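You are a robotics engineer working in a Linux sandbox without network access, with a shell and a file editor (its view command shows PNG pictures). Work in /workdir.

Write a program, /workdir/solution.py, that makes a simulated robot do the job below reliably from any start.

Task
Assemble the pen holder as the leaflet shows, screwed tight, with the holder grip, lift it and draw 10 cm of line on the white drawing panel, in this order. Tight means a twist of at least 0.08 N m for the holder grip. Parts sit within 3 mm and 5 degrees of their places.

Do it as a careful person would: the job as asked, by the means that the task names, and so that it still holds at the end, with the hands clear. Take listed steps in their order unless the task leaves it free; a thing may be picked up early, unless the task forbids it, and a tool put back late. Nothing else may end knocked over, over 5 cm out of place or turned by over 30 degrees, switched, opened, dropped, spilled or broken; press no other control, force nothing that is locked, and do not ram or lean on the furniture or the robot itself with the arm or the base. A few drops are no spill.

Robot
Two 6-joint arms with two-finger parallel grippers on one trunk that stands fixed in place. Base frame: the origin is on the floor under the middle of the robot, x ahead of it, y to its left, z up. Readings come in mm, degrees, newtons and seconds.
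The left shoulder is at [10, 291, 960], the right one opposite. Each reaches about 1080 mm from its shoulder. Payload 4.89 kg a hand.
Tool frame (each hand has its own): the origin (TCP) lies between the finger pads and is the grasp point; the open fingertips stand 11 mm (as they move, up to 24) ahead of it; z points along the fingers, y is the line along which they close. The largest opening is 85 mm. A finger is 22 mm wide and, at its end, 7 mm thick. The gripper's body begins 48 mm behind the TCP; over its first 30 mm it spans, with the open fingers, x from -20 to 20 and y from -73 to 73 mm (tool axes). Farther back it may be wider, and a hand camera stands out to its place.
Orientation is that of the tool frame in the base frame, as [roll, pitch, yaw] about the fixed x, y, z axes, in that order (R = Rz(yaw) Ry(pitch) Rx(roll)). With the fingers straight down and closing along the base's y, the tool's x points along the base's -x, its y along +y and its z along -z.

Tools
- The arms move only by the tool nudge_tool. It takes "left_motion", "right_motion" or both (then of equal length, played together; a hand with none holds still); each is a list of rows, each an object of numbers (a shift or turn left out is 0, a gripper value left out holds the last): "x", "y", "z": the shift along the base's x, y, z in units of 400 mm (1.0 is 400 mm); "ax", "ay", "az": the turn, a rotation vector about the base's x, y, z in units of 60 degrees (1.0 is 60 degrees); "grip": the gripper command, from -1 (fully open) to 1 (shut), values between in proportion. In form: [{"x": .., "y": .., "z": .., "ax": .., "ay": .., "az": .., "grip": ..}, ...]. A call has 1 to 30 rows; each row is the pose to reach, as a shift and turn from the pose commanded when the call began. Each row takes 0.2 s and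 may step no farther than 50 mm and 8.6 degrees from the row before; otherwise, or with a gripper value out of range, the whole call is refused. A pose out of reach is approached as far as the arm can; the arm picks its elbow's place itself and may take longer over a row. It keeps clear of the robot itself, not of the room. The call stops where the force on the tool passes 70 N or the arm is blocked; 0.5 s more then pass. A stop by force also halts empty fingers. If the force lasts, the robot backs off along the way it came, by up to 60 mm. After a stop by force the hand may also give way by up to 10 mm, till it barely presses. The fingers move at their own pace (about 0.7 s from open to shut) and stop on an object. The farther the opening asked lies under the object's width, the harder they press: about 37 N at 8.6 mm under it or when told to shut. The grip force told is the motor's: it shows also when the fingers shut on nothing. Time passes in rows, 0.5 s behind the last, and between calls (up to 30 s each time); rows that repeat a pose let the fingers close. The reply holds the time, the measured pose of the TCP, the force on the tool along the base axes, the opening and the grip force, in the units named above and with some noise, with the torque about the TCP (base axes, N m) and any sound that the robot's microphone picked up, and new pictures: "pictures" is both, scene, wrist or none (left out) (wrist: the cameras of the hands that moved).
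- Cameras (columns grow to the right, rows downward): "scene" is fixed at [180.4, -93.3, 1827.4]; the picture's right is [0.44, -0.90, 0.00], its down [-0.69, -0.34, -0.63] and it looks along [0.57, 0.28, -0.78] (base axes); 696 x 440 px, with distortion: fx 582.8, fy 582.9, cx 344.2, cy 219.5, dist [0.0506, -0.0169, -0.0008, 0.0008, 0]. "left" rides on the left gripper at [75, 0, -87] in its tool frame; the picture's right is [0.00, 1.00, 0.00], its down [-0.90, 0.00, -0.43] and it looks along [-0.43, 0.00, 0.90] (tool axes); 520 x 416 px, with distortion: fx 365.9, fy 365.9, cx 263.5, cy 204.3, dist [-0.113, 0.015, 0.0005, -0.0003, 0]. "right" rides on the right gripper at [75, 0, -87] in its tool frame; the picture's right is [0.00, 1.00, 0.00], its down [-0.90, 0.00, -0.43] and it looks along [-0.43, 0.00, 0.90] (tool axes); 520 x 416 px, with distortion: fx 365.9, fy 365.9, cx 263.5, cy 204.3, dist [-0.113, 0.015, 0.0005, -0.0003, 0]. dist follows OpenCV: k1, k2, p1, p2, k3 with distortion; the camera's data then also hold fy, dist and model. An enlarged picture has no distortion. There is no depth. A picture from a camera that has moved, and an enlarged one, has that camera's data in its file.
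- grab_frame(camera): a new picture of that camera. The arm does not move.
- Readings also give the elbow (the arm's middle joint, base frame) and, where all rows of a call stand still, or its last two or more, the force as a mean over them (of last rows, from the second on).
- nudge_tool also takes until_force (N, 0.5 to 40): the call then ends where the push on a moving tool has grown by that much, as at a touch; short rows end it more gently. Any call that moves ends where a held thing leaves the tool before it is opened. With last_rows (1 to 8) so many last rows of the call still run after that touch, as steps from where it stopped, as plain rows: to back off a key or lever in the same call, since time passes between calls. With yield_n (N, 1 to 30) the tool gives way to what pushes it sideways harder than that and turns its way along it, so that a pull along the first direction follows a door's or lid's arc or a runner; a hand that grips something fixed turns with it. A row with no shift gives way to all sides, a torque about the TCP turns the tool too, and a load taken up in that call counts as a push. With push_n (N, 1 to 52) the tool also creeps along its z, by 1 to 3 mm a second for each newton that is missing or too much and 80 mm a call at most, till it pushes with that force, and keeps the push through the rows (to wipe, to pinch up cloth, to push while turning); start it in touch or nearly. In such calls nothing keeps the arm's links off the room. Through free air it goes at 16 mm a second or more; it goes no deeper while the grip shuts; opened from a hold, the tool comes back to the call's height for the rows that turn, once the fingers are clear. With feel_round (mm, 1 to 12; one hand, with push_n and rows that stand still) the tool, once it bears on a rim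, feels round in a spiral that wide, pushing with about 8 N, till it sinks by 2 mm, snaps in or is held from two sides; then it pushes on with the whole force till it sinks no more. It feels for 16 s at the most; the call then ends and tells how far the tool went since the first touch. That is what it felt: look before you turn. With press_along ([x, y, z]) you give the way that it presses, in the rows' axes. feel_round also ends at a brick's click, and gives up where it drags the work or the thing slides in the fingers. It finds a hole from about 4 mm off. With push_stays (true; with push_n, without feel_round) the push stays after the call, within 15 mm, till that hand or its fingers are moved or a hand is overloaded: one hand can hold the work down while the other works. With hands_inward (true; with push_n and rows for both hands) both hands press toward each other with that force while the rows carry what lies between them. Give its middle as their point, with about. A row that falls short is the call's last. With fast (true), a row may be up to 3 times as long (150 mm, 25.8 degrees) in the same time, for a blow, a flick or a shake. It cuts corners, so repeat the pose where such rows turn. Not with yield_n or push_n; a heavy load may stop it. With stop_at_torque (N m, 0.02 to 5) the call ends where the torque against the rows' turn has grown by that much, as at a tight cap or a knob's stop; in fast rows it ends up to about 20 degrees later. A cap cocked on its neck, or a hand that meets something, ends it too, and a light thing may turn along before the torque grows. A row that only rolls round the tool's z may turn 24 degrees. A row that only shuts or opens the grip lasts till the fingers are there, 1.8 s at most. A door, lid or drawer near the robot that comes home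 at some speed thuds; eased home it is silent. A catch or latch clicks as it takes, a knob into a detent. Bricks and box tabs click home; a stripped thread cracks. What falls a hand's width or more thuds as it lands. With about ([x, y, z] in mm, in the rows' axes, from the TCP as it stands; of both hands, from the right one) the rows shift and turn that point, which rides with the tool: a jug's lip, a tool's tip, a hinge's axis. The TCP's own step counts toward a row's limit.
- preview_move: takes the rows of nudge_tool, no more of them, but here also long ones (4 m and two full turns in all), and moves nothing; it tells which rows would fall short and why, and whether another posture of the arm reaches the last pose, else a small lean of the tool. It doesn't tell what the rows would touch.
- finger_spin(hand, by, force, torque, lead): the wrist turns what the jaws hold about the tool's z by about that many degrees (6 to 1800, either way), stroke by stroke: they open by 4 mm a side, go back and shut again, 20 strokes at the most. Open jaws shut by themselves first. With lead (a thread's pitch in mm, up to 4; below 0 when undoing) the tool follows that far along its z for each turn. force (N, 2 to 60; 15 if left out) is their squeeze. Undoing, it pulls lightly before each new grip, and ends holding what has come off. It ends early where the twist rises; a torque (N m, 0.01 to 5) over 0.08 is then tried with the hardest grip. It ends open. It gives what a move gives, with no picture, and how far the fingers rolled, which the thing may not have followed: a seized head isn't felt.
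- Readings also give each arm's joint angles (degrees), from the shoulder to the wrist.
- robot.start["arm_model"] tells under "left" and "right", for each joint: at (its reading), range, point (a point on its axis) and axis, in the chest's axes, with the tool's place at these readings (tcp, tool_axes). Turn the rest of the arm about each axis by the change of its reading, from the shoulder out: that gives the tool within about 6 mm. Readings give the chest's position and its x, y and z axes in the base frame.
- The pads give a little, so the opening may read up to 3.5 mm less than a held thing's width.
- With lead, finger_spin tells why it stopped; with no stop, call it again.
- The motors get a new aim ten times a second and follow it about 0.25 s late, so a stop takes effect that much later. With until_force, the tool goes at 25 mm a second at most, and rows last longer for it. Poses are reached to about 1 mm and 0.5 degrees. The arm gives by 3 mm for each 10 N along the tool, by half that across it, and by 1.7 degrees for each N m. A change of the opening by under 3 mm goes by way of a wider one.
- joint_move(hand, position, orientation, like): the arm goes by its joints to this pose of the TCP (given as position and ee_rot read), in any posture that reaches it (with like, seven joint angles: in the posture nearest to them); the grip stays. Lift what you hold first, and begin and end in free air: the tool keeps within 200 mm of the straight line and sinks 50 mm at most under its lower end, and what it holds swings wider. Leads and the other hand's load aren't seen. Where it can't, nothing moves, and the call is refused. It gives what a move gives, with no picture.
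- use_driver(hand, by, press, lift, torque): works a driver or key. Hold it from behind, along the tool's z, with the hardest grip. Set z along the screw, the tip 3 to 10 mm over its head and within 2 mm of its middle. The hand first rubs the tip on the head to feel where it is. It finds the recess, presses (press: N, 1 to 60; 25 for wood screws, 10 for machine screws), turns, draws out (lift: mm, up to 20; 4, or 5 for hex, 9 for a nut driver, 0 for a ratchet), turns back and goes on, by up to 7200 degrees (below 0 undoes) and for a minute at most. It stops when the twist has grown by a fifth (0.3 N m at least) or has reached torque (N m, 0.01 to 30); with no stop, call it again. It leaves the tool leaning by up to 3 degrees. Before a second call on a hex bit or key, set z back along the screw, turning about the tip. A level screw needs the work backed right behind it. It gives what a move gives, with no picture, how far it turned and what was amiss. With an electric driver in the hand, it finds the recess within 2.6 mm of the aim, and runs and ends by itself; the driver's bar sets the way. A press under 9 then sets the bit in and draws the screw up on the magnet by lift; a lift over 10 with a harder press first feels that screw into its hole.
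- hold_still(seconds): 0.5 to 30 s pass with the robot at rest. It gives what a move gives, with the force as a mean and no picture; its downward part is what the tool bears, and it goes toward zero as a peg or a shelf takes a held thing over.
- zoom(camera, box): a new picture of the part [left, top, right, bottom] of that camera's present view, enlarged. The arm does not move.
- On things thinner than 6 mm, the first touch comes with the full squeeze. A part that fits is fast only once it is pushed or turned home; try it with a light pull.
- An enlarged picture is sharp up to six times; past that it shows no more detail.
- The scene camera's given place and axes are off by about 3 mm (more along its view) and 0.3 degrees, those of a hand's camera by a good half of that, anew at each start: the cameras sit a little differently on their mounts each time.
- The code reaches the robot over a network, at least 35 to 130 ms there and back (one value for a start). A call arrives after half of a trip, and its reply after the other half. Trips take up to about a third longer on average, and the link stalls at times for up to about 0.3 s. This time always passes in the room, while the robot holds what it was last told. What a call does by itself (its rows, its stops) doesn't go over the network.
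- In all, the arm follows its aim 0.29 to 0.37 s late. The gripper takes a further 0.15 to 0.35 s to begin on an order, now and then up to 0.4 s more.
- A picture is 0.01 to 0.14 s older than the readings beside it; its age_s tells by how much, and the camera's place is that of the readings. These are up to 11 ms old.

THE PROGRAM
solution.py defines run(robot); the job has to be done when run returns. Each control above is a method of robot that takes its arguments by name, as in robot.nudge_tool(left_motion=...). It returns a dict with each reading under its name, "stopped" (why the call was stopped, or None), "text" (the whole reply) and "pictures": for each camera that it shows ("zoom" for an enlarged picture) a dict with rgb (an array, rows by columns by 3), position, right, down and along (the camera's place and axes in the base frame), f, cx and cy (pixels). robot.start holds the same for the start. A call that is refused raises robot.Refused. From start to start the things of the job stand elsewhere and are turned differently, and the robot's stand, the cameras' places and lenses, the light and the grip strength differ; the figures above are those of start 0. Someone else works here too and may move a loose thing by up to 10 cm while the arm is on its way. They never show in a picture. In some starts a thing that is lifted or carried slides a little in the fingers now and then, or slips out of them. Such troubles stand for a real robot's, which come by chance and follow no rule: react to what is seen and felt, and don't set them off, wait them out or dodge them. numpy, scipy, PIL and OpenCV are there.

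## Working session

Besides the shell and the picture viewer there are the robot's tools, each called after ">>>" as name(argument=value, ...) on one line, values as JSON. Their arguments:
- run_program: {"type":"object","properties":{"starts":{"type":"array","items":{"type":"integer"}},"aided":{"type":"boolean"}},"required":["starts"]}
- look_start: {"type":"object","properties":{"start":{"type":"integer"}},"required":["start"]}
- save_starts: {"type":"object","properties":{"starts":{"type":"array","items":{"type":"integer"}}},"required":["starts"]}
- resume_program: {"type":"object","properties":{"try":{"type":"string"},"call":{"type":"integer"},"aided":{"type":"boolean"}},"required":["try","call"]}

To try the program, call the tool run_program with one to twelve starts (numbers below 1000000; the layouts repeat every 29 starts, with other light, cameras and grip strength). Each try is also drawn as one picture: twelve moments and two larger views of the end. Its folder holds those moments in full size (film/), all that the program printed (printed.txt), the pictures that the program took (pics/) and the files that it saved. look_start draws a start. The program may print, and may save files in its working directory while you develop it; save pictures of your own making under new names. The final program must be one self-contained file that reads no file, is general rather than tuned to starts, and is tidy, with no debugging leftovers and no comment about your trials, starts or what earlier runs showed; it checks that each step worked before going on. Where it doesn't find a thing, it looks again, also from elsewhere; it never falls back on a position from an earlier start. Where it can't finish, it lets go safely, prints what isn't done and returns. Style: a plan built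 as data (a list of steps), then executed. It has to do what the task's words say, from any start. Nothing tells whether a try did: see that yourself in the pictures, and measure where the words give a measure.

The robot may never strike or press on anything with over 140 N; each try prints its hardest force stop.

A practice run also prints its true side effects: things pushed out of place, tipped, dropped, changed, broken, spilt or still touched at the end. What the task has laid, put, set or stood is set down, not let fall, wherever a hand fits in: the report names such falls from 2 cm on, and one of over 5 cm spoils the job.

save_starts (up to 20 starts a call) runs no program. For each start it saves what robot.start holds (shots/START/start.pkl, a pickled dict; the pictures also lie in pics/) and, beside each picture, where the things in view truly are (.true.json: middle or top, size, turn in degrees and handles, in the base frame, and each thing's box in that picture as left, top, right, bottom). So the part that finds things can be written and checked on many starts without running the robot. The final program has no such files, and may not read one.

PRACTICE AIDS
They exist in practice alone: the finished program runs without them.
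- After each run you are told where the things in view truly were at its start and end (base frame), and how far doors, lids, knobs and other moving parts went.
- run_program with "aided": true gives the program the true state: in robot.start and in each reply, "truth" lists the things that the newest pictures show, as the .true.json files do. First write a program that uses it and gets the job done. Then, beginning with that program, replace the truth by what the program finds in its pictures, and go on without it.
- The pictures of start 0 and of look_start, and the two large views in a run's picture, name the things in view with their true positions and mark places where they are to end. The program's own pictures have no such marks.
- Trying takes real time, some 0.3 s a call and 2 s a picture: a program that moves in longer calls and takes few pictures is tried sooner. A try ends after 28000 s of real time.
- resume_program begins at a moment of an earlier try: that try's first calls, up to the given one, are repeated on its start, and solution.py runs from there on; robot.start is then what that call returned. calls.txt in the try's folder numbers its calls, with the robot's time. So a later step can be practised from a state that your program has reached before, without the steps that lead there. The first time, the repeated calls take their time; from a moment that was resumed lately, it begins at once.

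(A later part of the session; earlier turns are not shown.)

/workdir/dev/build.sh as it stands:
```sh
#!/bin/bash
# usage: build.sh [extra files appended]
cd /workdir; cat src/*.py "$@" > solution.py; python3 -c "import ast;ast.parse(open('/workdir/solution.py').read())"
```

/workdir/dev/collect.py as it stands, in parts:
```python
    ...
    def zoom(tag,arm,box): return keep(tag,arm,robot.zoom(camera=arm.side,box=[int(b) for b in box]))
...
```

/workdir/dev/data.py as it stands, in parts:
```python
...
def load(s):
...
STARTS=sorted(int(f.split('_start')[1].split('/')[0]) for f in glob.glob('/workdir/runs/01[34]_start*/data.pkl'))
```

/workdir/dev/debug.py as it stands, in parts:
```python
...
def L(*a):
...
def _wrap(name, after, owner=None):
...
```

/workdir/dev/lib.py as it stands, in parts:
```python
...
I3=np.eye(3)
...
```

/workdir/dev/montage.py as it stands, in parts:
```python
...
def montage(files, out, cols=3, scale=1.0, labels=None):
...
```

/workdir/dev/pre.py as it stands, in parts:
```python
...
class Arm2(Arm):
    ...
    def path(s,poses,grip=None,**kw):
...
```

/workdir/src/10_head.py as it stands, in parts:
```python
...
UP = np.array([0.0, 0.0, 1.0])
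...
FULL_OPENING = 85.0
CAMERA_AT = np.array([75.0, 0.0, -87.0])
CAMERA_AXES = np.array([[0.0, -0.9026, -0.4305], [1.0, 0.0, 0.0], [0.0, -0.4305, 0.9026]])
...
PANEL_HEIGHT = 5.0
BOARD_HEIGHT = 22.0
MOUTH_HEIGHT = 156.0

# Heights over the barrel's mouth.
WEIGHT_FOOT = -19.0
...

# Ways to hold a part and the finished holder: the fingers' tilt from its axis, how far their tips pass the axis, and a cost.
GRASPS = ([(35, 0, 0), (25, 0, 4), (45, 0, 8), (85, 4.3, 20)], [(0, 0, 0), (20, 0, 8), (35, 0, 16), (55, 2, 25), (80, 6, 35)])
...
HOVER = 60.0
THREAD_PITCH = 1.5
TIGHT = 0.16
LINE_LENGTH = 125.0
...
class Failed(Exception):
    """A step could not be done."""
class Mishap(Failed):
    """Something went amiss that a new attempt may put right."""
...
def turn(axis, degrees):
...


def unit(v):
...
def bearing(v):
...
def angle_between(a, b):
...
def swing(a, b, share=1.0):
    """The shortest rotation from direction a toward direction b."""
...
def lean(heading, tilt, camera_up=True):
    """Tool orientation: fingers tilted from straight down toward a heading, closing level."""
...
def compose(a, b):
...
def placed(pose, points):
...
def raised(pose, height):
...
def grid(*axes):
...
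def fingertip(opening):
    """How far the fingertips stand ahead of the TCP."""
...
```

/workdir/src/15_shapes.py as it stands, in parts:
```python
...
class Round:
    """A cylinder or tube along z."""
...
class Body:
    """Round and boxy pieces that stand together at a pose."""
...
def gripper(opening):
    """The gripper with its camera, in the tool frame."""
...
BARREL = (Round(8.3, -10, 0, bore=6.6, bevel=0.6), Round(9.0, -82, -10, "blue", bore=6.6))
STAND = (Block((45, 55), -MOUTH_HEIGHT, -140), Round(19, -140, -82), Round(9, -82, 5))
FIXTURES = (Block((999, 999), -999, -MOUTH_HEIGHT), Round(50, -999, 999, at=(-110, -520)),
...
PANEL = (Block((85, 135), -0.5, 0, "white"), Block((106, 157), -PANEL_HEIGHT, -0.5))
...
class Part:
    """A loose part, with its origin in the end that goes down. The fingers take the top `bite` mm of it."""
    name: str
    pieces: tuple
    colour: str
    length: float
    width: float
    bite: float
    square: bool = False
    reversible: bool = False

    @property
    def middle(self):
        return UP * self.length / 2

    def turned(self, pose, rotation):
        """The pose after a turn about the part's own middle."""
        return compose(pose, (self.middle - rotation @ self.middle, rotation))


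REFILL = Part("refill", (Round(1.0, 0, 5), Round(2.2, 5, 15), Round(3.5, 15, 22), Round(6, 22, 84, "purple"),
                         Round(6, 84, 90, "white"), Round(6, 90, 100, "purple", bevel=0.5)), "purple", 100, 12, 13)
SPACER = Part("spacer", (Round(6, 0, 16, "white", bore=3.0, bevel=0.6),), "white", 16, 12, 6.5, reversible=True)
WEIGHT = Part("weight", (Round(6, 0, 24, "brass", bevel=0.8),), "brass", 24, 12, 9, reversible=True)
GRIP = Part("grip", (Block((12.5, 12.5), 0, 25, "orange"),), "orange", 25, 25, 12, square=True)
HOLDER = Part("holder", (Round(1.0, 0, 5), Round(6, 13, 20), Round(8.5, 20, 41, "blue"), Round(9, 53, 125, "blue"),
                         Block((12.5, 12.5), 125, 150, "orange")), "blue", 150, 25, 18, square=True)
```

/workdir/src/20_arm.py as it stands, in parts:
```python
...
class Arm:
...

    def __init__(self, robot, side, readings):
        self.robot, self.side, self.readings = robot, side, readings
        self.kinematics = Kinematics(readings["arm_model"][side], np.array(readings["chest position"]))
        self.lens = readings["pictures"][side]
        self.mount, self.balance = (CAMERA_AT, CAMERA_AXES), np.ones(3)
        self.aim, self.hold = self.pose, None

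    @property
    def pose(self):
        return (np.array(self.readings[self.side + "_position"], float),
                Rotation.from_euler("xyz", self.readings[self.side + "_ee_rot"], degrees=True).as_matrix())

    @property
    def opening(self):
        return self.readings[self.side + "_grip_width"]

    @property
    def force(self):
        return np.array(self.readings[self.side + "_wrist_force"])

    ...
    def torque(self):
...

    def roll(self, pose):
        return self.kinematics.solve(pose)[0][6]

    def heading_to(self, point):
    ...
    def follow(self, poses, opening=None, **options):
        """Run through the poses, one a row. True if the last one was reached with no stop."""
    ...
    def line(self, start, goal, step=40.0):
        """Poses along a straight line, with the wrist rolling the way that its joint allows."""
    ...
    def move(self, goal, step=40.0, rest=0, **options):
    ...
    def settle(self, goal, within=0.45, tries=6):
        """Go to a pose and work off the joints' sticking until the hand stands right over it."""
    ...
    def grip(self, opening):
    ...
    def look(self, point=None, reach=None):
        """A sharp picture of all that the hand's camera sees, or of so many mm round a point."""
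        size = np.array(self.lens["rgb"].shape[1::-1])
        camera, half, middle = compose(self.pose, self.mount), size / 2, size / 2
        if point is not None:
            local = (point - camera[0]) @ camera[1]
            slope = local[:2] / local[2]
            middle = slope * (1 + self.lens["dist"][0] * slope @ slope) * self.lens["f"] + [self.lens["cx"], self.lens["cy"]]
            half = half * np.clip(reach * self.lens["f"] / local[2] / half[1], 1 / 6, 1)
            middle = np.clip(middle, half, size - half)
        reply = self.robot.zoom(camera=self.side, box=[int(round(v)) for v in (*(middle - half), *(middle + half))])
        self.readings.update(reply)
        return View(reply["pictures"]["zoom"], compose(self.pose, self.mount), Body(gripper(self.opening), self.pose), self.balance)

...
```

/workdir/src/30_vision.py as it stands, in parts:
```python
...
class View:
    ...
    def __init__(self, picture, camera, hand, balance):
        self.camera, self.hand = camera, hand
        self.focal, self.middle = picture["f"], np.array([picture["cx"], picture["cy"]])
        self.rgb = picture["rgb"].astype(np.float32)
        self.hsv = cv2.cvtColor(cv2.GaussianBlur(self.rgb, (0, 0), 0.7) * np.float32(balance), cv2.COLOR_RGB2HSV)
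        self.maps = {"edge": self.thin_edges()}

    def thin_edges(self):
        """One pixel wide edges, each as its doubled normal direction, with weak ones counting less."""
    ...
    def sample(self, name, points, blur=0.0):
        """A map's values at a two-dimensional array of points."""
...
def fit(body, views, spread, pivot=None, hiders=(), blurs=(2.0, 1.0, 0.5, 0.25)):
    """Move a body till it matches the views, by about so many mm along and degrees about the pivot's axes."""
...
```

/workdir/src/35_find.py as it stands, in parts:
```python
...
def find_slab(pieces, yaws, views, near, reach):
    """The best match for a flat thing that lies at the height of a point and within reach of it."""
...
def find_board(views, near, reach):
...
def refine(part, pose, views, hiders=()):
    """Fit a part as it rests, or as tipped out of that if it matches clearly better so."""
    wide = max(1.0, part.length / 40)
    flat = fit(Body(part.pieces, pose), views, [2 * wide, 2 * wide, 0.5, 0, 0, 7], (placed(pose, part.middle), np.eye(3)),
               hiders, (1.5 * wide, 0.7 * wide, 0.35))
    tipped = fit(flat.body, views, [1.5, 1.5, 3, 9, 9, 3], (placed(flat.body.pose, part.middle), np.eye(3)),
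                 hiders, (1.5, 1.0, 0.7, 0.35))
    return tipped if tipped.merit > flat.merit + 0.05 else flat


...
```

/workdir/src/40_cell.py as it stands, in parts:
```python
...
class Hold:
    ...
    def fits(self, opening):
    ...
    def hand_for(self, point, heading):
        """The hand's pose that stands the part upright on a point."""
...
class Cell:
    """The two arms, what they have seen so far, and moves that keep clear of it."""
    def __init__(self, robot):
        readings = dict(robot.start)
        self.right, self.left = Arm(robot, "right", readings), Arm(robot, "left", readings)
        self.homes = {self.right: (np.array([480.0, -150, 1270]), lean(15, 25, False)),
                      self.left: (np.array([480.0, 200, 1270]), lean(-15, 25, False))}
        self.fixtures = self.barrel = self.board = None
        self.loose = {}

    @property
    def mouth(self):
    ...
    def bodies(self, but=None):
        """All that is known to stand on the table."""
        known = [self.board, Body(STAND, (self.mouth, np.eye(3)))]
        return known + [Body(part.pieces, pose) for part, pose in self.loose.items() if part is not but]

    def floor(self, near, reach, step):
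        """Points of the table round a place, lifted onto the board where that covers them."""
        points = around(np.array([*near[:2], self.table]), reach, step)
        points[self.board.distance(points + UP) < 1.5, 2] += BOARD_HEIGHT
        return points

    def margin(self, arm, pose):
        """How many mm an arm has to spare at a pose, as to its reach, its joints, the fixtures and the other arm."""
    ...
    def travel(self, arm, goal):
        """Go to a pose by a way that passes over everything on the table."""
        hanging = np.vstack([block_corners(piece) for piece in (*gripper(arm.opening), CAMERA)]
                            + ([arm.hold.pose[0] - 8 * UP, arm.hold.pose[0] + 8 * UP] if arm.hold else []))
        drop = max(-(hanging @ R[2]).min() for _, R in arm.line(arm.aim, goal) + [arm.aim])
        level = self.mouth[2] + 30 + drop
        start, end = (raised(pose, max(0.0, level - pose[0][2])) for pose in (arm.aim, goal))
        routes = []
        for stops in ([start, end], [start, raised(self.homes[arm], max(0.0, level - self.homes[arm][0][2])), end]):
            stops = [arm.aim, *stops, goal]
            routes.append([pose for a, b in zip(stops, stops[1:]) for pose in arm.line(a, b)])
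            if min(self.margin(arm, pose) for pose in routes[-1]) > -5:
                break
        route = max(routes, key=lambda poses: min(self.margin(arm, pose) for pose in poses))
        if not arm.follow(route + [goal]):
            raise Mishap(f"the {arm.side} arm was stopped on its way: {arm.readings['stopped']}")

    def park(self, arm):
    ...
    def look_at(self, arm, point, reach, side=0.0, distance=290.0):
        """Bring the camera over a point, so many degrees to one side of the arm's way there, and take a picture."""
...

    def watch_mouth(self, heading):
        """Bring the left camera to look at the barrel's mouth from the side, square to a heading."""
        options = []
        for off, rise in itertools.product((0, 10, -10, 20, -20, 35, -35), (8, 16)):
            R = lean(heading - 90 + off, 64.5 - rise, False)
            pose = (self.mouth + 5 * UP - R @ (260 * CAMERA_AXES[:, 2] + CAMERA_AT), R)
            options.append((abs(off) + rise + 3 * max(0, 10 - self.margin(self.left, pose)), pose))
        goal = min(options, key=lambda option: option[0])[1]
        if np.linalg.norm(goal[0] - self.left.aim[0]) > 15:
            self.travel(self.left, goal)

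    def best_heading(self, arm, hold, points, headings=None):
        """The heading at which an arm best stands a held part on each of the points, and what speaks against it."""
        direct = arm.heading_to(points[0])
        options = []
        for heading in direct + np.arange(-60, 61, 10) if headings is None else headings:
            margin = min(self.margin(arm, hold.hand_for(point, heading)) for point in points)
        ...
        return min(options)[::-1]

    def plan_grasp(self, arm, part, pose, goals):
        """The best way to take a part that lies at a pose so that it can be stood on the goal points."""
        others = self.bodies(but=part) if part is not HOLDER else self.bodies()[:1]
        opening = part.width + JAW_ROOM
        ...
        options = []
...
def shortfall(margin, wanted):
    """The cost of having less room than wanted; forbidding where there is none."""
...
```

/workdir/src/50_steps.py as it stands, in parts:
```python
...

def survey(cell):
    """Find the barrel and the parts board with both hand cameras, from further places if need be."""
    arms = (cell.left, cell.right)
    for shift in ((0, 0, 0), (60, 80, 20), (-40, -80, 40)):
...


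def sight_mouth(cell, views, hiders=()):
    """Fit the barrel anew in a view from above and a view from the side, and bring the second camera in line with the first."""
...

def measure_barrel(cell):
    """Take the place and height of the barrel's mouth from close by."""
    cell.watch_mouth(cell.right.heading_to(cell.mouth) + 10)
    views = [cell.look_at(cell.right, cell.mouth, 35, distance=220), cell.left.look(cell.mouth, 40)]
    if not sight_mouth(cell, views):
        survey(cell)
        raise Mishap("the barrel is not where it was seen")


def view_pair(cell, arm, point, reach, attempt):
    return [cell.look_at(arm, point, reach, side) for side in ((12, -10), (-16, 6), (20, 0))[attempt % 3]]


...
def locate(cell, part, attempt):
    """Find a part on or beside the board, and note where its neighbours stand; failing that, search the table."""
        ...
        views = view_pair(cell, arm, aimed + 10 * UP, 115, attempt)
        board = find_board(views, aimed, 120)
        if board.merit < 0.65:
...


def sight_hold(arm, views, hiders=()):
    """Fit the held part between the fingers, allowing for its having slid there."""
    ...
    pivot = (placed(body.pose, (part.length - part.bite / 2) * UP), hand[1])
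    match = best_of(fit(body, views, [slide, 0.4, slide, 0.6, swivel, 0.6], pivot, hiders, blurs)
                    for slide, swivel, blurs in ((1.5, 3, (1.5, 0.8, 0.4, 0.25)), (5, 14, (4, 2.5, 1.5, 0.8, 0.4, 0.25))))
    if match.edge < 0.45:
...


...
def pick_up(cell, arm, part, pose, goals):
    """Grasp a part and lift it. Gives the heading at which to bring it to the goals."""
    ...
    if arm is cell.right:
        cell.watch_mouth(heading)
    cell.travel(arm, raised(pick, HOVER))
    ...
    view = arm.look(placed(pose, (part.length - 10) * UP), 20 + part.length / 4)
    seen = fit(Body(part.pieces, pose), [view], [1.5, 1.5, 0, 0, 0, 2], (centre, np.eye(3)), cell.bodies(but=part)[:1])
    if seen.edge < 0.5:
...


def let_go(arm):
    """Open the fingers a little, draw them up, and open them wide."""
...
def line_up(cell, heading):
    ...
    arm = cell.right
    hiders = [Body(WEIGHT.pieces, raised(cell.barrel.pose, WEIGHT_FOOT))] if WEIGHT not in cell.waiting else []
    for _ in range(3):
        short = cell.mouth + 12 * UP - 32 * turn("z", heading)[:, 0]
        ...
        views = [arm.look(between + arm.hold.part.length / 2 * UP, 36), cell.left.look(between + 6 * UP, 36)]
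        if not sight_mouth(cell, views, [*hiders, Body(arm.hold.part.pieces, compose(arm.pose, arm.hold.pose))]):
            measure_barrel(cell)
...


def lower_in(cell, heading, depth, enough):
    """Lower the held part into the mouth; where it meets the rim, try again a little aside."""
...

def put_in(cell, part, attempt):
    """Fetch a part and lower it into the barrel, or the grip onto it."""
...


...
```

```bash
cd /workdir
cut -c1-230 runs/015_start7/log.txt | grep -v "fit sight_mouth"; ls runs/015_start7/*.jpg | wc -l
```

```text
2   fit calibrate e 0.69 c 0.0 moved [0.86, 1.24, 2.29] tilt 155.01
4   fit calibrate e 0.68 c 0.0 moved [1.12, 1.46, -2.35] tilt 155.22
4 barrel [690.11, 79.57, 1035.31] 0.49 0.78
4 board [761.82, -83.14, 901.31] 0.52 0.83
13 mouth True [689.96, 79.99, 1036.16]
25 board [762.32, -82.01, 901.31] 0.65 0.93
25 find_part grip [([724.0, -106.0, 914.0], 0, 0.68, 0.9), ([724.0, -106.0, 914.0], 0, 0.67, 0.9)]
25 find_part weight [([738.0, -44.0, 914.0], 0, 0.65, 0.5), ([736.0, -43.0, 908.0], 90, 0.27, 0.37), ([741.0, -40.0, 908.0], 90, 0.23, 0.35)]
25 find_part spacer [([787.0, -120.0, 909.0], 5, 0.76, 0.77), ([695.0, -18.0, 888.0], 0, 0.11, 0.91), ([837.0, -18.0, 888.0], 0, 0.1, 0.91), ([693.0, -60.0, 888.0], 0, 0.1, 0.88)]
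25 find_part refill [([801.0, -58.0, 955.0], 1, 0.71, 0.68)]
25   fit confirm e 0.66 c 0.65 moved [-0.02, -0.04, 0.0] tilt 1.33
25 grasp refill at [788.21, -64.87, 1011.5] z [0.52, 0.28, -0.81] tilt 35 True heading 48.44 margin 19.05 roll 167.48
43   fit pick_up e 0.77 c 0.85 moved [0.52, -0.14, 0.0] tilt 1.33
47   settled [0.44, 0.18, 0.7]
49   follow right True None short by [0.06, 0.32, -0.2] F [0.0, 0.1, -0.5] T [0.0, 0.03, 0.03] w 21.8 {'until_force': 6}
51   grip 0 11.8
55 mouth True [690.06, 80.17, 1035.7]
55   fit sight_hold e 0.69 c 0.89 moved [-1.93, -1.69, 0.92] tilt 1.09
55   fit sight_hold e 0.69 c 0.89 moved [-1.72, -1.93, 0.93] tilt 1.05
55 hold refill foot [666.7, 54.06, 1048.48] centre [667.44, 54.61, 1098.48] tilt 1.05 true ([667.0, 55.0, 1098.0], 1)
60   settled [0.09, -0.36, 0.81]
65   follow right True None short by [-0.22, 0.09, -0.39] F [-0.2, -0.4, 0.2] T [0.02, -0.02, 0.0] w 11.8 {'until_force': 5}
82 board [762.38, -82.14, 901.31] 0.74 0.93
82 find_part grip [([724.0, -106.0, 914.0], 0, 0.76, 0.9), ([724.0, -106.0, 914.0], 0, 0.76, 0.9)]
82 find_part weight [([738.0, -44.0, 913.0], 0, 0.65, 0.48), ([739.0, -46.0, 908.0], 90, 0.27, 0.35), ([737.0, -43.0, 908.0], 90, 0.23, 0.38)]
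82 find_part spacer [([787.0, -120.0, 908.0], 5, 0.75, 0.77), ([666.0, 12.0, 888.0], 0, 0.14, 0.91), ([748.0, -159.0, 888.0], 0, 0.12, 0.92), ([756.0, -181.0, 888.0], 0, 0.1, 0.92)]
82   fit confirm e 0.9 c 0.81 moved [-0.19, -0.03, 0.0] tilt 4.87
82 grasp spacer at [784.52, -111.04, 931.78] z [0.1, -0.39, -0.92] tilt 25 True heading 48.44 margin 75.73 roll -71.97
97   fit pick_up e 0.89 c 0.78 moved [-0.09, 0.13, 0.0] tilt 4.87
102   settled [0.2, -0.37, -0.38]
104   follow right True None short by [-0.32, -0.56, -0.58] F [-0.1, 0.1, 0.0] T [0.01, 0.0, 0.04] w 22.7 {'until_force': 6}
105   grip 0 11.5
116 mouth True [689.61, 80.03, 1035.8]
116   fit sight_hold e 0.55 c 0.93 moved [0.76, 0.61, 1.8] tilt 3.01
116   fit sight_hold e 0.55 c 0.93 moved [0.71, 0.69, 1.74] tilt 3.31
116 hold spacer foot [669.87, 56.93, 1048.67] centre [669.51, 56.71, 1056.66] tilt 3.01 true ([670.0, 57.0, 1057.0], 4)
123   settled [0.29, 0.96, -0.45]
124   follow right True None short by [-0.03, 0.56, 0.75] F [0.0, 0.1, 0.5] T [0.02, -0.02, 0.01] w 11.5 {'until_force': 5}
141 board [762.57, -82.32, 901.31] 0.73 0.93
141 find_part grip [([724.0, -106.0, 914.0], 0, 0.75, 0.89), ([724.0, -106.0, 914.0], 0, 0.75, 0.89), ([724.0, -106.0, 914.0], 0, 0.75, 0.89)]
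141 find_part weight [([738.0, -44.0, 914.0], 0, 0.63, 0.49), ([737.0, -43.0, 907.0], 90, 0.27, 0.42), ([741.0, -45.0, 908.0], 90, 0.18, 0.34)]
141   fit confirm e 0.81 c 0.79 moved [-0.12, 0.15, 0.0] tilt 0.0
141 grasp weight at [727.73, -52.94, 936.16] z [0.44, 0.37, -0.82] tilt 35 True heading 48.46 margin 23.75 roll 158.63
154   fit pick_up e 0.79 c 0.08 moved [-0.05, 0.47, 0.0] tilt 0.0
159   settled [-0.31, -0.18, 0.04]
161   follow right True None short by [-0.79, -0.13, 0.02] F [0.1, -0.7, 1.0] T [-0.01, -0.01, 0.05] w 22.4 {'until_force': 6}
162   grip 0 11.9
166 mouth True [689.81, 80.02, 1035.79]
166   fit sight_hold e 0.55 c 0.38 moved [-0.0, -0.05, 0.27] tilt 0.49
166   fit sight_hold e 0.46 c 0.45 moved [0.52, 0.37, -9.87] tilt 1.8
166 hold weight foot [669.36, 55.99, 1048.01] centre [669.39, 56.09, 1060.01] tilt 0.49 true ([669.0, 56.0, 1060.0], 0)
173   settled [0.53, -0.74, 0.52]
175   follow right True None short by [0.07, 0.71, -1.05] F [-0.1, 0.2, -0.1] T [0.04, -0.02, 0.0] w 11.9 {'until_force': 5}
191 board [762.68, -82.01, 901.31] 0.72 0.93
191 find_part grip [([724.0, -106.0, 914.0], 0, 0.7, 0.89), ([724.0, -106.0, 914.0], 0, 0.7, 0.89)]
191   fit confirm e 0.84 c 0.95 moved [-0.05, -0.0, 0.0] tilt 0.0
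191 grasp grip at [711.2, -103.16, 933.46] z [0.56, -0.13, -0.82] tilt 35 False heading 48.45 margin 85.72 roll 29.35
200   fit pick_up e 0.84 c 0.96 moved [0.69, -0.67, 0.0] tilt 0.0
204   settled [-0.28, 0.16, -0.16]
206   follow right True None short by [-0.42, -0.16, -0.02] F [-0.3, -0.3, -0.2] T [0.01, 0.0, -0.02] w 35.2 {'until_force': 6}
208   grip 0 25.1
213 mouth True [689.67, 79.76, 1035.82]
213   fit sight_hold e 0.67 c 0.73 moved [-0.69, -0.83, 0.64] tilt 0.45
213   fit sight_hold e 0.66 c 0.73 moved [-0.72, -0.8, 0.67] tilt 0.54
213 hold grip foot [668.79, 55.83, 1046.77] centre [668.76, 55.92, 1059.27] tilt 0.45 true ([669.0, 56.0, 1059.0], 0)
217   settled [0.36, 0.19, 0.5]
218   follow right False stopped in row 5 (right hand): the force on the tool changed by as much as was asked; the commanded pose now lies on the row's line, as far along as the tool got short by [-0.66, 0.23, -0.93] F [-0.3, 0.2,
12
```

```bash
cd /workdir/runs/015_start7 && python3 - <<'E'
import sys,glob,json; sys.path.insert(0,'/workdir/dev')
from montage import *
H=[cv2.imread(f) for f in sorted(glob.glob('ov_*hold.jpg'))]
calls=[l.split() for l in open('calls.txt')]
zs=sorted(glob.glob('pics/*zoom.png'))
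# after-release pairs: zooms that follow a long opening
idx=[int(z.split('/')[1][:3]) for z in zs]
print(idx)
pairs=[k for k in range(len(idx)-1) if idx[k+1]==idx[k]+1 and json.load(open(zs[k][:-3]+'json'))['position'][2]>1150 and json.load(open(zs[k+1][:-3]+'json'))['position'][2]<1120]
print([idx[k] for k in pairs])
A=[np.hstack([cv2.imread(zs[k])[:416],cv2.imread(zs[k+1])[:416]]) for k in pairs[2::2]]
montage([x for h,a in zip(H,A) for x in (h,a)],'/tmp/m1.png',2,0.72)
E
```

```text
[2, 4, 5, 6, 10, 11, 14, 18, 19, 24, 34, 35, 46, 47, 50, 54, 55, 58, 71, 72, 85, 86, 88, 92, 93, 97, 107, 108, 121, 122, 124, 128, 129, 132, 142, 143, 151, 152]
[10, 34, 46, 71, 85, 107, 121]
```

View /tmp/m1.png

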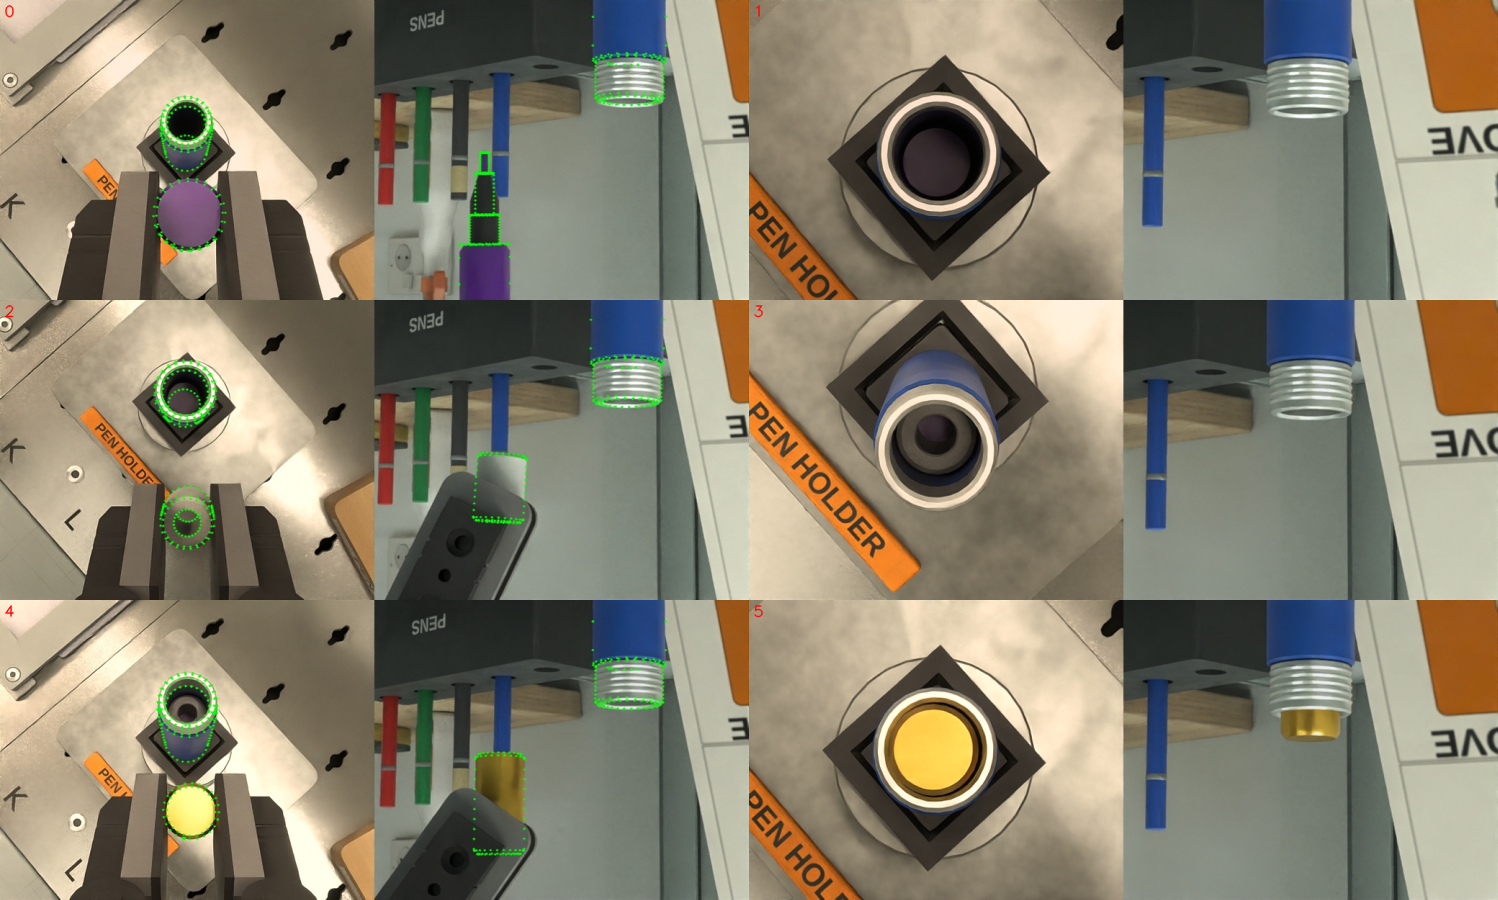

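```bash
cd /workdir && cat > dev/t_model.py <<'E'
from lib import *
S=[]
for s in STARTS[:12]:
    D,V=views(s); T=D['T']
    for n,part,name in (('spacer',SPACER,'spacer'),('weight',WEIGHT,'brass weight')):
        t=T[name]
        if t['tilt']>3: continue
        p=np.array([*t['centre'][:2],902.]); vs=[V['hover_'+n]]
        m=fit(Body(part.pieces,(p,I3)),vs,[1.5,1.5,0,0,0,0]); p=m.body.pose[0]
        rs=np.arange(1,7.5,0.1); v=vs[0]; a=np.linspace(0,2*np.pi,90)
        P=p+np.stack([rs[:,None]*np.cos(a),rs[:,None]*np.sin(a),part.length+0*rs[:,None]*a],-1)
        S.append((n,np.linalg.norm(v.sample('edge',P,0.9),axis=-1).mean(1)))
for n in ('spacer','weight'):
    m=np.mean([x for k,x in S if k==n],0); print(n,[(round(r,1),round(float(x),2)) for r,x,a,b in zip(rs[1:],m[1:],m,m[2:]) if x>a and x>b])
E
sed -i "s/^NAMES=.*/NAMES={'refill':REFILL,'spacer':SPACER,'weight':WEIGHT,'grip':GRIP}/" dev/lib.py; cd dev && python3 t_model.py; cd ..
python3 - <<'E'
p='src/10_head.py'; s=open(p).read()
a=s.index("# Heights over the barrel's mouth."); b=s.index("# Ways to hold")
s=s[:a]+s[b:]
s=s.replace("TIGHT = 0.16","TIGHT = 0.18")
open(p,'w').write(s)

p='src/15_shapes.py'; s=open(p).read()
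s=s.replace("Round(19, -140, -82), Round(9, -82, 5))","Round(19, -140, -82))")
s=s.replace('''    """A loose part, with its origin in the end that goes down. The fingers take the top `bite` mm of it."""''','''    """A loose part. Its origin is its foot, which comes to sit `seat` mm over the barrel's mouth; the fingers take its top `bite` mm."""''')
s=s.replace("    bite: float\n","    bite: float\n    seat: float\n")
s=s.replace('"purple", 100, 12, 13)','"purple", 100, 12, 13, -135)').replace("16, 12, 6.5, rev","16, 12, 6.5, -35, rev").replace("24, 12, 9, rev","24, 12, 9, -19, rev").replace("25, 25, 12, square","25, 25, 12, -5.3, square").replace("150, 25, 18, square","150, 25, 18, -135, square")
open(p,'w').write(s)

p='src/20_arm.py'; s=open(p).read()
s=s.replace('''    def roll(self, pose):''','''    @property
    def hand(self):
        return Body(gripper(self.opening), self.pose)

    def roll(self, pose):''')
s=s.replace("Body(gripper(self.opening), self.pose), self.balance)","self.hand, self.balance)")
s=s.replace("self.aim, self.hold = self.pose, None","self.aim, self.hold, self.taken_from = self.pose, None, None")
open(p,'w').write(s)

p='src/35_find.py'; s=open(p).read()
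s=s.replace('''    return tipped if tipped.merit > flat.merit + 0.05 else flat''','''    clearly = tipped.merit > flat.merit + 0.05 and angle_between(tipped.body.pose[1][:, 2], flat.body.pose[1][:, 2]) > 6
    return tipped if clearly else flat''')
s+='''
def free_lane(panel, view):
    """The ends of a line along the panel that runs over the cleanest paper, as near to the robot as that allows."""
    lanes = []
    for across, along in grid(np.arange(-60, 61, 15.0), np.arange(-50, 51, 25.0)):
        strip = grid(across + np.arange(-10, 10.1, 0.5), along + np.arange(-12, LINE_LENGTH + 12) - LINE_LENGTH / 2, [0.0])
        shade = view.sample("green", placed(panel.pose, strip)[None])[0]
        ends = placed(panel.pose, np.array([[across, along + sign * LINE_LENGTH / 2, 0] for sign in (-1, 1)]))
        lanes.append((np.sum(shade < 0.8 * np.median(shade)) + ends[0, 0] / 10 + abs(along + 30) / 10, ends[np.argsort(ends[:, 1])]))
    return min(lanes, key=lambda lane: lane[0])[1]


def drawn_length(ends, view):
    """The longest unbroken stretch of ink that a view shows near a line."""
    along = unit(ends[1] - ends[0])
    steps, aside = np.arange(-10, LINE_LENGTH + 10.0), np.arange(-9, 9.1, 0.25)
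    shade = view.sample("green", ends[0] + steps[:, None, None] * along + aside[:, None] * np.cross(UP, along))
    inked = shade.min(1) < 0.85 * np.median(shade, 1)
    return max((len(list(run)) - 1 for ink, run in itertools.groupby(inked) if ink), default=0)

'''
open(p,'w').write(s)

p='src/30_vision.py'; s=open(p).read()
s=s.replace('''self.maps = {"edge": self.thin_edges()}''','''self.maps = {"edge": self.thin_edges(), "green": self.rgb[..., 1]}''')
open(p,'w').write(s)

p='src/40_cell.py'; s=open(p).read()
s=s.replace('''        self.fixtures = self.barrel = self.board = None
        self.loose = {}
''','''        self.fixtures = self.barrel = self.board = self.grip = self.lane = None
        self.waiting, self.loose = [REFILL, GRIP, WEIGHT, SPACER], {}
''')
s=s.replace('''        known = [self.board, Body(STAND, (self.mouth, np.eye(3)))]
        return known + [Body(part.pieces, pose) for part, pose in self.loose.items() if part is not but]
''','''        known = [self.board, Body(STAND, self.barrel.pose)] + ([] if but is HOLDER else [self.barrel])
        return known + [Body(part.pieces, pose) for part, pose in self.loose.items() if part is not but]

    def seat(self, part):
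        return self.mouth + part.seat * UP
''')
s=s.replace("level = self.mouth[2] + 30 + drop","level = self.mouth[2] + drop + (-65 if arm.hold and arm.hold.part is HOLDER else 30)")
a=s.index("    def watch_mouth"); b=s.index("    def best_heading")
s=s[:a]+'''    def watch_mouth(self, arm, heading):
        """Bring a camera to look at the barrel's mouth from the side, as nearly along a heading as it can."""
        options = []
        for off, rise in itertools.product((0, 10, -10, 20, -20, 35, -35), (8, 16)):
            R = lean(heading + off, 64.5 - rise, False)
            pose = (self.mouth + 5 * UP - R @ (260 * CAMERA_AXES[:, 2] + CAMERA_AT), R)
            options.append((abs(off) + rise + shortfall(self.margin(arm, pose), 10), pose))
        goal = min(options, key=lambda option: option[0])[1]
        if np.linalg.norm(goal[0] - arm.aim[0]) > 15:
            self.travel(arm, goal)

    def peer_in(self):
        """Pictures of the barrel's mouth from straight above and from the side."""
        heading = self.right.heading_to(self.mouth) + 10
        R = lean(heading, 35)
        if np.linalg.norm(self.left.aim[0] - self.mouth) > 230:
            self.watch_mouth(self.left, heading - 90)
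        self.travel(self.right, (self.mouth + 195 * UP - R @ CAMERA_AT, R))
        return [self.right.look(self.mouth, 26), self.left.look(self.mouth + 5 * UP, 34)]

'''+s[b:]
s=s.replace("others = self.bodies(but=part) if part is not HOLDER else self.bodies()[:1]","others = self.bodies(but=part)")
open(p,'w').write(s)

p='src/50_steps.py'; s=open(p).read()
a=s.index("def measure_barrel"); b=s.index("def view_pair")
s=s[:a]+'''def measure_barrel(cell):
    """Take the place and height of the barrel's mouth from close by."""
    for _ in range(3):
        views = cell.peer_in()
        if sight_mouth(cell, views, cell.mounted()):
            return views
        survey(cell)
    raise Failed("the barrel's mouth cannot be made out")


'''+s[b:]
s=s.replace("board = find_board(views, aimed, 120)","board = find_board(views, np.array([*aimed[:2], cell.table + BOARD_HEIGHT]), 120)")
s=s.replace("def sight_hold(arm, views, hiders=()):","def sight_hold(arm, views):").replace("pivot, hiders, blurs)\n                    for slide","pivot, [arm.hand], blurs)\n                    for slide")
s=s.replace("cell.watch_mouth(heading)","cell.watch_mouth(cell.left, heading - 90)")
s=s.replace("cell.bodies(but=part)[:1])","cell.bodies(but=part))")
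s=s.replace('''    hiders = [Body(WEIGHT.pieces, raised(cell.barrel.pose, WEIGHT_FOOT))] if WEIGHT not in cell.waiting else []
''','').replace("[*hiders, Body(arm.hold.part.pieces","[*cell.mounted(), arm.hand, Body(arm.hold.part.pieces")
s=s.replace('''            measure_barrel(cell)
            continue
        sight_hold''','''            survey(cell)
            continue
        sight_hold''')
a=s.index("def put_in")
s=s[:a]+'''def sight_seated(cell, part, attitude, views):
    """The pose of a part on the barrel, and how far it stands over its seat; that is infinite if it is not seen upright there."""
    loose = 2.0 if part is GRIP else 0.0
    match = fit(Body(part.pieces, (cell.seat(part), attitude)), views, [0.6, 0.6, 2.5, loose, loose, 3 * loose],
                (cell.mouth, np.eye(3)), [cell.barrel])
    upright = match.edge > 0.4 and angle_between(match.body.pose[1][:, 2], UP) < 4
    return match.body.pose, match.body.pose[0][2] - cell.seat(part)[2] if upright else np.inf


# ---------------------------------------------------------------- the steps

def find_work(cell, attempt):
    survey(cell)
    measure_barrel(cell)


def put_in(cell, attempt, part):
    """Fetch a part and lower it into the barrel, or the grip onto it."""
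    arm = cell.right
    heading = pick_up(cell, arm, part, locate(cell, part, attempt), [cell.mouth, cell.mouth + 40 * UP])
    if part is GRIP:
        lower_in(cell, heading, 2 - part.seat, -1.8 - part.seat)
    else:
        slant = min(arm.hold.tilt, 90 - arm.hold.tilt)
        depth = part.length - part.bite - 1 - 5.7 * np.tan(np.radians(slant))
        lower_in(cell, heading, depth, min(depth - 2, 40))
    attitude = compose(arm.pose, arm.hold.pose)[1]
    let_go(arm)
    pose, excess = sight_seated(cell, part, swing(attitude[:, 2], UP) @ attitude, cell.peer_in())
    if abs(excess) > (2.5 if part.length + part.seat > 0 else 6):
        raise Mishap(f"the {part.name} is not in its place")
    cell.waiting.remove(part)
    cell.grip = pose if part is GRIP else None


def plan_strokes(cell, arm):
    """The least tilt at which an arm can turn the grip by over a quarter, with the lowest and highest heading for that."""
    direct, hub = arm.heading_to(cell.mouth), cell.mouth + 25 * UP
    for tilt in (0, 12, 20, 28, 36):
        def clear(heading):
            return all(cell.margin(arm, (hub + height * UP, lean(heading, tilt, False))) > 3 for height in (0, 45))

        low, high = (direct + sign * 5 * len(list(itertools.takewhile(clear, direct + sign * np.arange(0, 145, 5)))) - sign * 5
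                     for sign in (-1, 1))
        if high - low >= 100:
            return tilt, low, high
    raise Failed("no arm can turn the grip")


def tighten(arm, wrench, heading, low, rest):
    """Turn on in small steps till the twist stands at the tight mark. Gives the heading reached, and whether it does."""
    for heading in np.arange(heading, max(heading - 20, low - 4), -1.5):
        arm.move(wrench(heading), rest=2)
        if arm.torque[2] - rest > TIGHT:
            return heading, True
    return heading, False


def screw_on(cell, attempt):
    """Turn the grip clockwise, stroke by stroke, till it is tight."""
    arm, viewer = cell.left, cell.right
    cell.watch_mouth(viewer, viewer.heading_to(cell.mouth) + 10)
    tilt, low, high = plan_strokes(cell, arm)
    yaw, foot, tight = bearing(cell.grip[1][:, 0]), cell.grip[0][2], False

    def wrench(heading, sunk=0.0):
        height = max(foot - sunk, cell.mouth[2] - 10) + GRIP.length - 16 + fingertip(GRIP.width) * np.cos(np.radians(tilt))
        return np.array([*cell.mouth[:2], height]), lean(heading, tilt, False)

    start = high - (high - yaw) % 90
    cell.travel(arm, raised(wrench(start), 45))
    arm.grip(52)
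    arm.move(wrench(start), step=5, until_force=6)
    turned = 0.0
    while not tight and turned < 6 * 360:
        arm.settle(wrench(start), within=0.7)
        arm.grip(GRIP.width - 3)
        if abs(arm.opening - GRIP.width) > 3:
            raise Mishap("the fingers did not get hold of the grip")
        rest, headings = arm.torque[2], np.linspace(start, low, int((start - low) / 5) + 2)[1:]
        yaw = low
        if not arm.follow([wrench(h, (start - h) / 360 * THREAD_PITCH) for h in headings], stop_at_torque=0.1):
            yaw = headings[np.argmin([Rotation.from_matrix(wrench(h)[1] @ arm.aim[1].T).magnitude() for h in headings])]
            yaw += Rotation.from_matrix(arm.aim[1] @ wrench(yaw)[1].T).as_rotvec(degrees=True)[2]
            yaw, tight = tighten(arm, lambda h: wrench(h, (start - h) / 360 * THREAD_PITCH), yaw, low, rest)
        turned, foot = turned + start - yaw, foot - (start - yaw) / 360 * THREAD_PITCH
        arm.grip(52)
        if not tight:
            start = high - (high - yaw) % 90
            arm.follow([wrench(h) for h in np.linspace(yaw, start, int(abs(start - yaw) / 8) + 2)[1:]])
    let_go(arm)
    home = replace(GRIP, seat=HOLDER.seat + HOLDER.length - GRIP.length)
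    cell.grip, excess = sight_seated(cell, home, turn("z", yaw), [arm.look(cell.mouth, 30), viewer.look(cell.mouth, 34)])
    if not tight or excess > 1.5:
        raise Mishap("the grip does not screw home")


def find_lane(cell):
    """Find the drawing panel and a clean stretch on it."""
    arm = cell.left
    level = (PANEL_HEIGHT - MOUTH_HEIGHT) * UP
    for shift in ((0, 0, 0), (60, 80, 20), (-40, -80, 40)):
        cell.travel(arm, (cell.homes[arm][0] + shift, cell.homes[arm][1]))
        panel = find_slab(PANEL, range(0, 180, 6), [arm.look()], cell.mouth + level, 400)
        if panel.edge > 0.4:
            view = cell.look_at(arm, panel.body.pose[0], 150, distance=360)
            panel = fit(panel.body, [view], [3, 3, 0, 0, 0, 1], blurs=(3, 1.5, 0.8))
            if panel.edge > 0.5:
                return free_lane(panel.body, view)
    raise Failed("the drawing panel is not to be seen")


def stand_holder(cell, heading):
    """Put the held holder back into its stand."""
    arm, seat = cell.left, cell.seat(HOLDER)
    cell.travel(arm, arm.hold.hand_for(seat + 70 * UP, heading))
    for attempt in range(6):
        if attempt in (0, 3):
            sight_hold(arm, [arm.look(seat + 150 * UP, 55), cell.right.look(seat + 130 * UP, 85)])
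        aside = 0.8 * turn("z", 90 * attempt)[:, 0] * (attempt % 3 > 0)
        arm.settle(arm.hold.hand_for(seat + aside + 58 * UP, heading + (0, 1.5, -1.5)[attempt % 3]))
        arm.move(raised(arm.aim, -59), step=4, rest=1, until_force=7)
        short = compose(arm.pose, arm.hold.pose)[0][2] - seat[2]
        if short < 3 or (short < 15 and attempt > 3):
            return let_go(arm)
        arm.move(raised(arm.aim, 70 - short), step=15, rest=1)
    raise Mishap("the holder does not go back into its stand")


def draw_line(cell, attempt):
    """Lift the holder by its grip, draw a line with it, stand it back, and measure the line."""
    arm = cell.left
    start, end = find_lane(cell)
    pose = (cell.seat(HOLDER), swing(cell.grip[1][:, 2], UP) @ cell.grip[1])
    heading = pick_up(cell, arm, HOLDER, pose, [start, end, start + 90 * UP, cell.seat(HOLDER) + 70 * UP])
    square = bearing(arm.pose[1][:, 1]) + np.arange(0, 360, 90)
    cell.travel(arm, arm.hold.hand_for(start + 25 * UP, heading))
    sight_hold(arm, [arm.look(start + 100 * UP, 55)])
    arm.move(arm.hold.hand_for(start + 8 * UP, heading), step=10)
    if arm.move(raised(arm.aim, -22), step=1.0, until_force=2):
        raise Mishap("the tip does not meet the panel")
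    touch = raised(arm.pose, 1.3)
    arm.move(touch, rest=1)
    arm.move((touch[0] + end - start, touch[1]), step=4.5, rest=1)
    arm.move(raised(arm.aim, 20), step=10)
    stand_holder(cell, cell.best_heading(arm, arm.hold, [cell.seat(HOLDER) + h * UP for h in (0, 70)], square)[0])
    length = drawn_length((start, end), cell.look_at(arm, (start + end) / 2, 85))
    if length < 105:
        raise Mishap(f"the line is only {length} mm long")
    print(f"The line is {length} mm long.")


def clear_hands(cell, attempt=0):
    for arm in (cell.left, cell.right):
        cell.park(arm)


def recover(cell):
    """Put down whatever a hand still holds, and draw both hands up, open."""
    for arm in (cell.left, cell.right):
        if arm.hold and arm.hold.fits(arm.opening):
            cell.travel(arm, raised(arm.taken_from, HOVER))
            arm.move(arm.taken_from, step=5, until_force=5)
        if arm.opening < FULL_OPENING - 5:
            let_go(arm)

'''
open(p,'w').write(s)
p='src/40_cell.py'; s=open(p).read()
s=s.replace('''    def floor(self''','''    def mounted(self):
        """What sticks out of the barrel's mouth."""
        return [] if WEIGHT in self.waiting else [Body(WEIGHT.pieces, (self.seat(WEIGHT), np.eye(3)))]

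    def floor(self''')
open(p,'w').write(s)
E
cat > src/90_plan.py <<'E'

# ---------------------------------------------------------------- the plan

PLAN = [
    ("find the barrel and the parts", find_work, ()),
    ("put the refill into the barrel", put_in, (REFILL,)),
    ("put the spacer into the barrel", put_in, (SPACER,)),
    ("put the weight into the barrel", put_in, (WEIGHT,)),
    ("set the grip on the barrel", put_in, (GRIP,)),
    ("screw the grip tight", screw_on, ()),
    ("draw the line", draw_line, ()),
    ("take the hands away", clear_hands, ()),
]
ATTEMPTS = 2


def carry_out(cell, action, arguments):
    """Do one step, and begin it again after a mishap."""
    for attempt in range(ATTEMPTS):
        try:
            return action(cell, attempt, *arguments)
        except Mishap as mishap:
            print(f"Mishap: {mishap}.")
            recover(cell)
    raise Failed(f"{ATTEMPTS} attempts failed")


def run(robot):
    cell = Cell(robot)
    for number, (name, action, arguments) in enumerate(PLAN):
        try:
            carry_out(cell, action, arguments)
        except (Failed, robot.Refused) as failure:
            print(f"Stopped: {failure}. Not done: {'; '.join(step[0] for step in PLAN[number:])}.")
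            return
    print("All done.")
E
cat >> dev/debug.py <<'E'
_wrap('plan_strokes', lambda r, *a: L('strokes', *r))
_wrap('tighten', lambda r, arm, w, h, low, rest: L('tighten from', h, 'to', *r, 'rest', rest, 'T', arm.torque))
_wrap('sight_seated', lambda r, cell, part, *a: L('seated', part.name, r[1]))
_wrap('free_lane', lambda r, *a: L('lane', r))
_wrap('find_slab', lambda r, pieces, *a: L('panel', r.body.pose[0] if r.body else None, r.edge, r.colour) if pieces is PANEL else None)
_wrap('move', lambda r, arm, goal, **k: L('  twist', arm.torque[2]) if k.get('rest') == 2 else None, Arm)
E
dev/build.sh dev/debug.py
```

```text
spacer [(np.float64(1.4), 0.4), (np.float64(2.1), 0.46), (np.float64(2.9), 0.9), (np.float64(4.0), 0.01), (np.float64(5.2), 0.68), (np.float64(6.0), 0.84), (np.float64(6.9), 0.21), (np.float64(7.2), 0.21)]
weight [(np.float64(2.9), 0.0), (np.float64(5.2), 0.93), (np.float64(6.0), 0.71), (np.float64(6.9), 0.24)]
```

>>> run_program(starts=[7,16], aided=true)

```text
start 7: the program ran to its end; ended at 84 s after 42 calls; force stops 0; side effects: none; picture: runs/016_start7/film.png
truly, at the start (base frame, mm): felt refill middle [801.0, -58.0, 955.0], turned -103.0 degrees; spacer middle [786.0, -121.0, 910.0], turned -103.0 degrees; brass weight middle [738.0, -44.0, 914.0], turned -103.0 degrees; holder grip middle [724.0, -106.0, 914.0], turned -103.0 degrees; white drawing panel middle [748.0, 318.0, 884.0], turned -90.0 degrees; holder barrel middle [690.0, 80.0, 975.0], turned -90.0 degrees; assembly stand middle [690.0, 80.0, 917.0], turned -90.0 degrees
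truly, at the end (base frame, mm): spacer middle [786.0, -121.0, 910.0], turned -103.0 degrees; brass weight middle [738.0, -44.0, 914.0], turned -103.0 degrees; holder grip middle [724.0, -106.0, 914.0], turned -103.0 degrees; white drawing panel middle [748.0, 318.0, 884.0], turned -90.0 degrees; holder barrel middle [690.0, 80.0, 975.0], turned -90.0 degrees; pen holder parts board middle [762.0, -82.0, 912.0], turned -103.0 degrees; assembly stand middle [690.0, 80.0, 917.0], turned -90.0 degrees; pen cap middle [680.0, -223.0, 893.0], turned -70.0 degrees; board eraser middle [850.0, -242.0, 894.0], turned -6.0 degrees; drawing frame middle [750.0, 325.0, 883.0], turned -90.0 degrees; ruler middle [622.0, -328.0, 882.0], turned -88.0 degrees; circle stencil middle [692.0, -355.0, 881.0], turned -78.0 degrees; pen middle [968.0, -280.0, 961.0], turned -86.0 degrees; wand switch middle [768.0, -377.0, 903.0], slid to 0.0 (shut 0.0, open 8.0); loop wand middle [768.0, -343.0, 890.0], turned 90.0 degrees; worn pen middle [968.0, -322.0, 961.0], turned -96.0 degrees
truly, parts that move: wavy front clamp lever turns from 0 (shut) to 90 (open) degrees: -0 at the start, -0 to -0 on the way, -0 at the end; main switch turns from 0 (shut) to 90 (open) degrees: 90 at the start, 90 to 90 on the way, 90 at the end; wavy rear clamp lever turns from 0 (shut) to 90 (open) degrees: -0 at the start, -0 to -0 on the way, -0 at the end; wand switch slides from 0 (shut) to 8 (open) mm: 0 at the start, 0 to 0 on the way, 0 at the end
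Mishap: the refill is not in its place.
Mishap: the refill is not to be seen.
Stopped: 2 attempts failed. Not done: put the refill into the barrel; put the spacer into the barrel; put the weight into the barrel; set the grip on the barrel; screw the grip tight; draw the line; take the hands away.

start 16: the program ran to its end; ended at 61 s after 38 calls; force stops 0; side effects: none; picture: runs/016_start16/film.png
truly, at the start (base frame, mm): felt refill middle [789.0, 2.0, 955.0], turned -74.0 degrees; spacer middle [679.0, -12.0, 886.0], turned -27.0 degrees; brass weight middle [820.0, -27.0, 914.0], turned 83.0 degrees; holder grip middle [745.0, -76.0, 914.0], turned -74.0 degrees; white drawing panel middle [898.0, 367.0, 884.0], turned -90.0 degrees
truly, at the end (base frame, mm): felt refill middle [840.0, 130.0, 951.0], turned -93.0 degrees; spacer middle [679.0, -12.0, 886.0], turned -27.0 degrees; brass weight middle [820.0, -27.0, 914.0], turned 83.0 degrees; holder grip middle [745.0, -76.0, 914.0], turned -74.0 degrees; white drawing panel middle [898.0, 367.0, 884.0], turned -90.0 degrees; holder barrel middle [840.0, 130.0, 975.0], turned -90.0 degrees; pen holder parts board middle [767.0, -37.0, 912.0], turned -74.0 degrees; assembly stand middle [840.0, 130.0, 917.0], turned -90.0 degrees; pen cap middle [830.0, -173.0, 893.0], turned -70.0 degrees; drawing frame middle [900.0, 375.0, 883.0], turned -90.0 degrees; ruler middle [772.0, -278.0, 882.0], turned -88.0 degrees; circle stencil middle [842.0, -305.0, 881.0], turned -78.0 degrees; pen middle [909.0, 466.0, 894.0], turned 107.0 degrees; board eraser middle [1000.0, -192.0, 894.0], turned -6.0 degrees; wavy front clamp lever middle [791.0, 565.0, 894.0], turned to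 -0.0 degrees (shut 0.0, open 90.0); light knob middle [455.0, -20.0, 785.0], turned to 90.0 degrees (shut 0.0, open 90.0)
truly, parts that move: wavy front clamp lever turns from 0 (shut) to 90 (open) degrees: -0 at the start, -0 to -0 on the way, -0 at the end; wavy rear clamp lever turns from 0 (shut) to 90 (open) degrees: -0 at the start, -0 to -0 on the way, -0 at the end; main switch turns from 0 (shut) to 90 (open) degrees: 90 at the start, 90 to 90 on the way, 90 at the end; light knob turns from 0 (shut) to 90 (open) degrees: 90 at the start, 90 to 90 on the way, 90 at the end; wand switch slides from 0 (shut) to 8 (open) mm: 0 at the start, 0 to 0 on the way, 0 at the end
Mishap: the refill is not in its place.
Mishap: the refill is not to be seen.
Stopped: 2 attempts failed. Not done: put the refill into the barrel; put the spacer into the barrel; put the weight into the barrel; set the grip on the barrel; screw the grip tight; draw the line; take the hands away.
```

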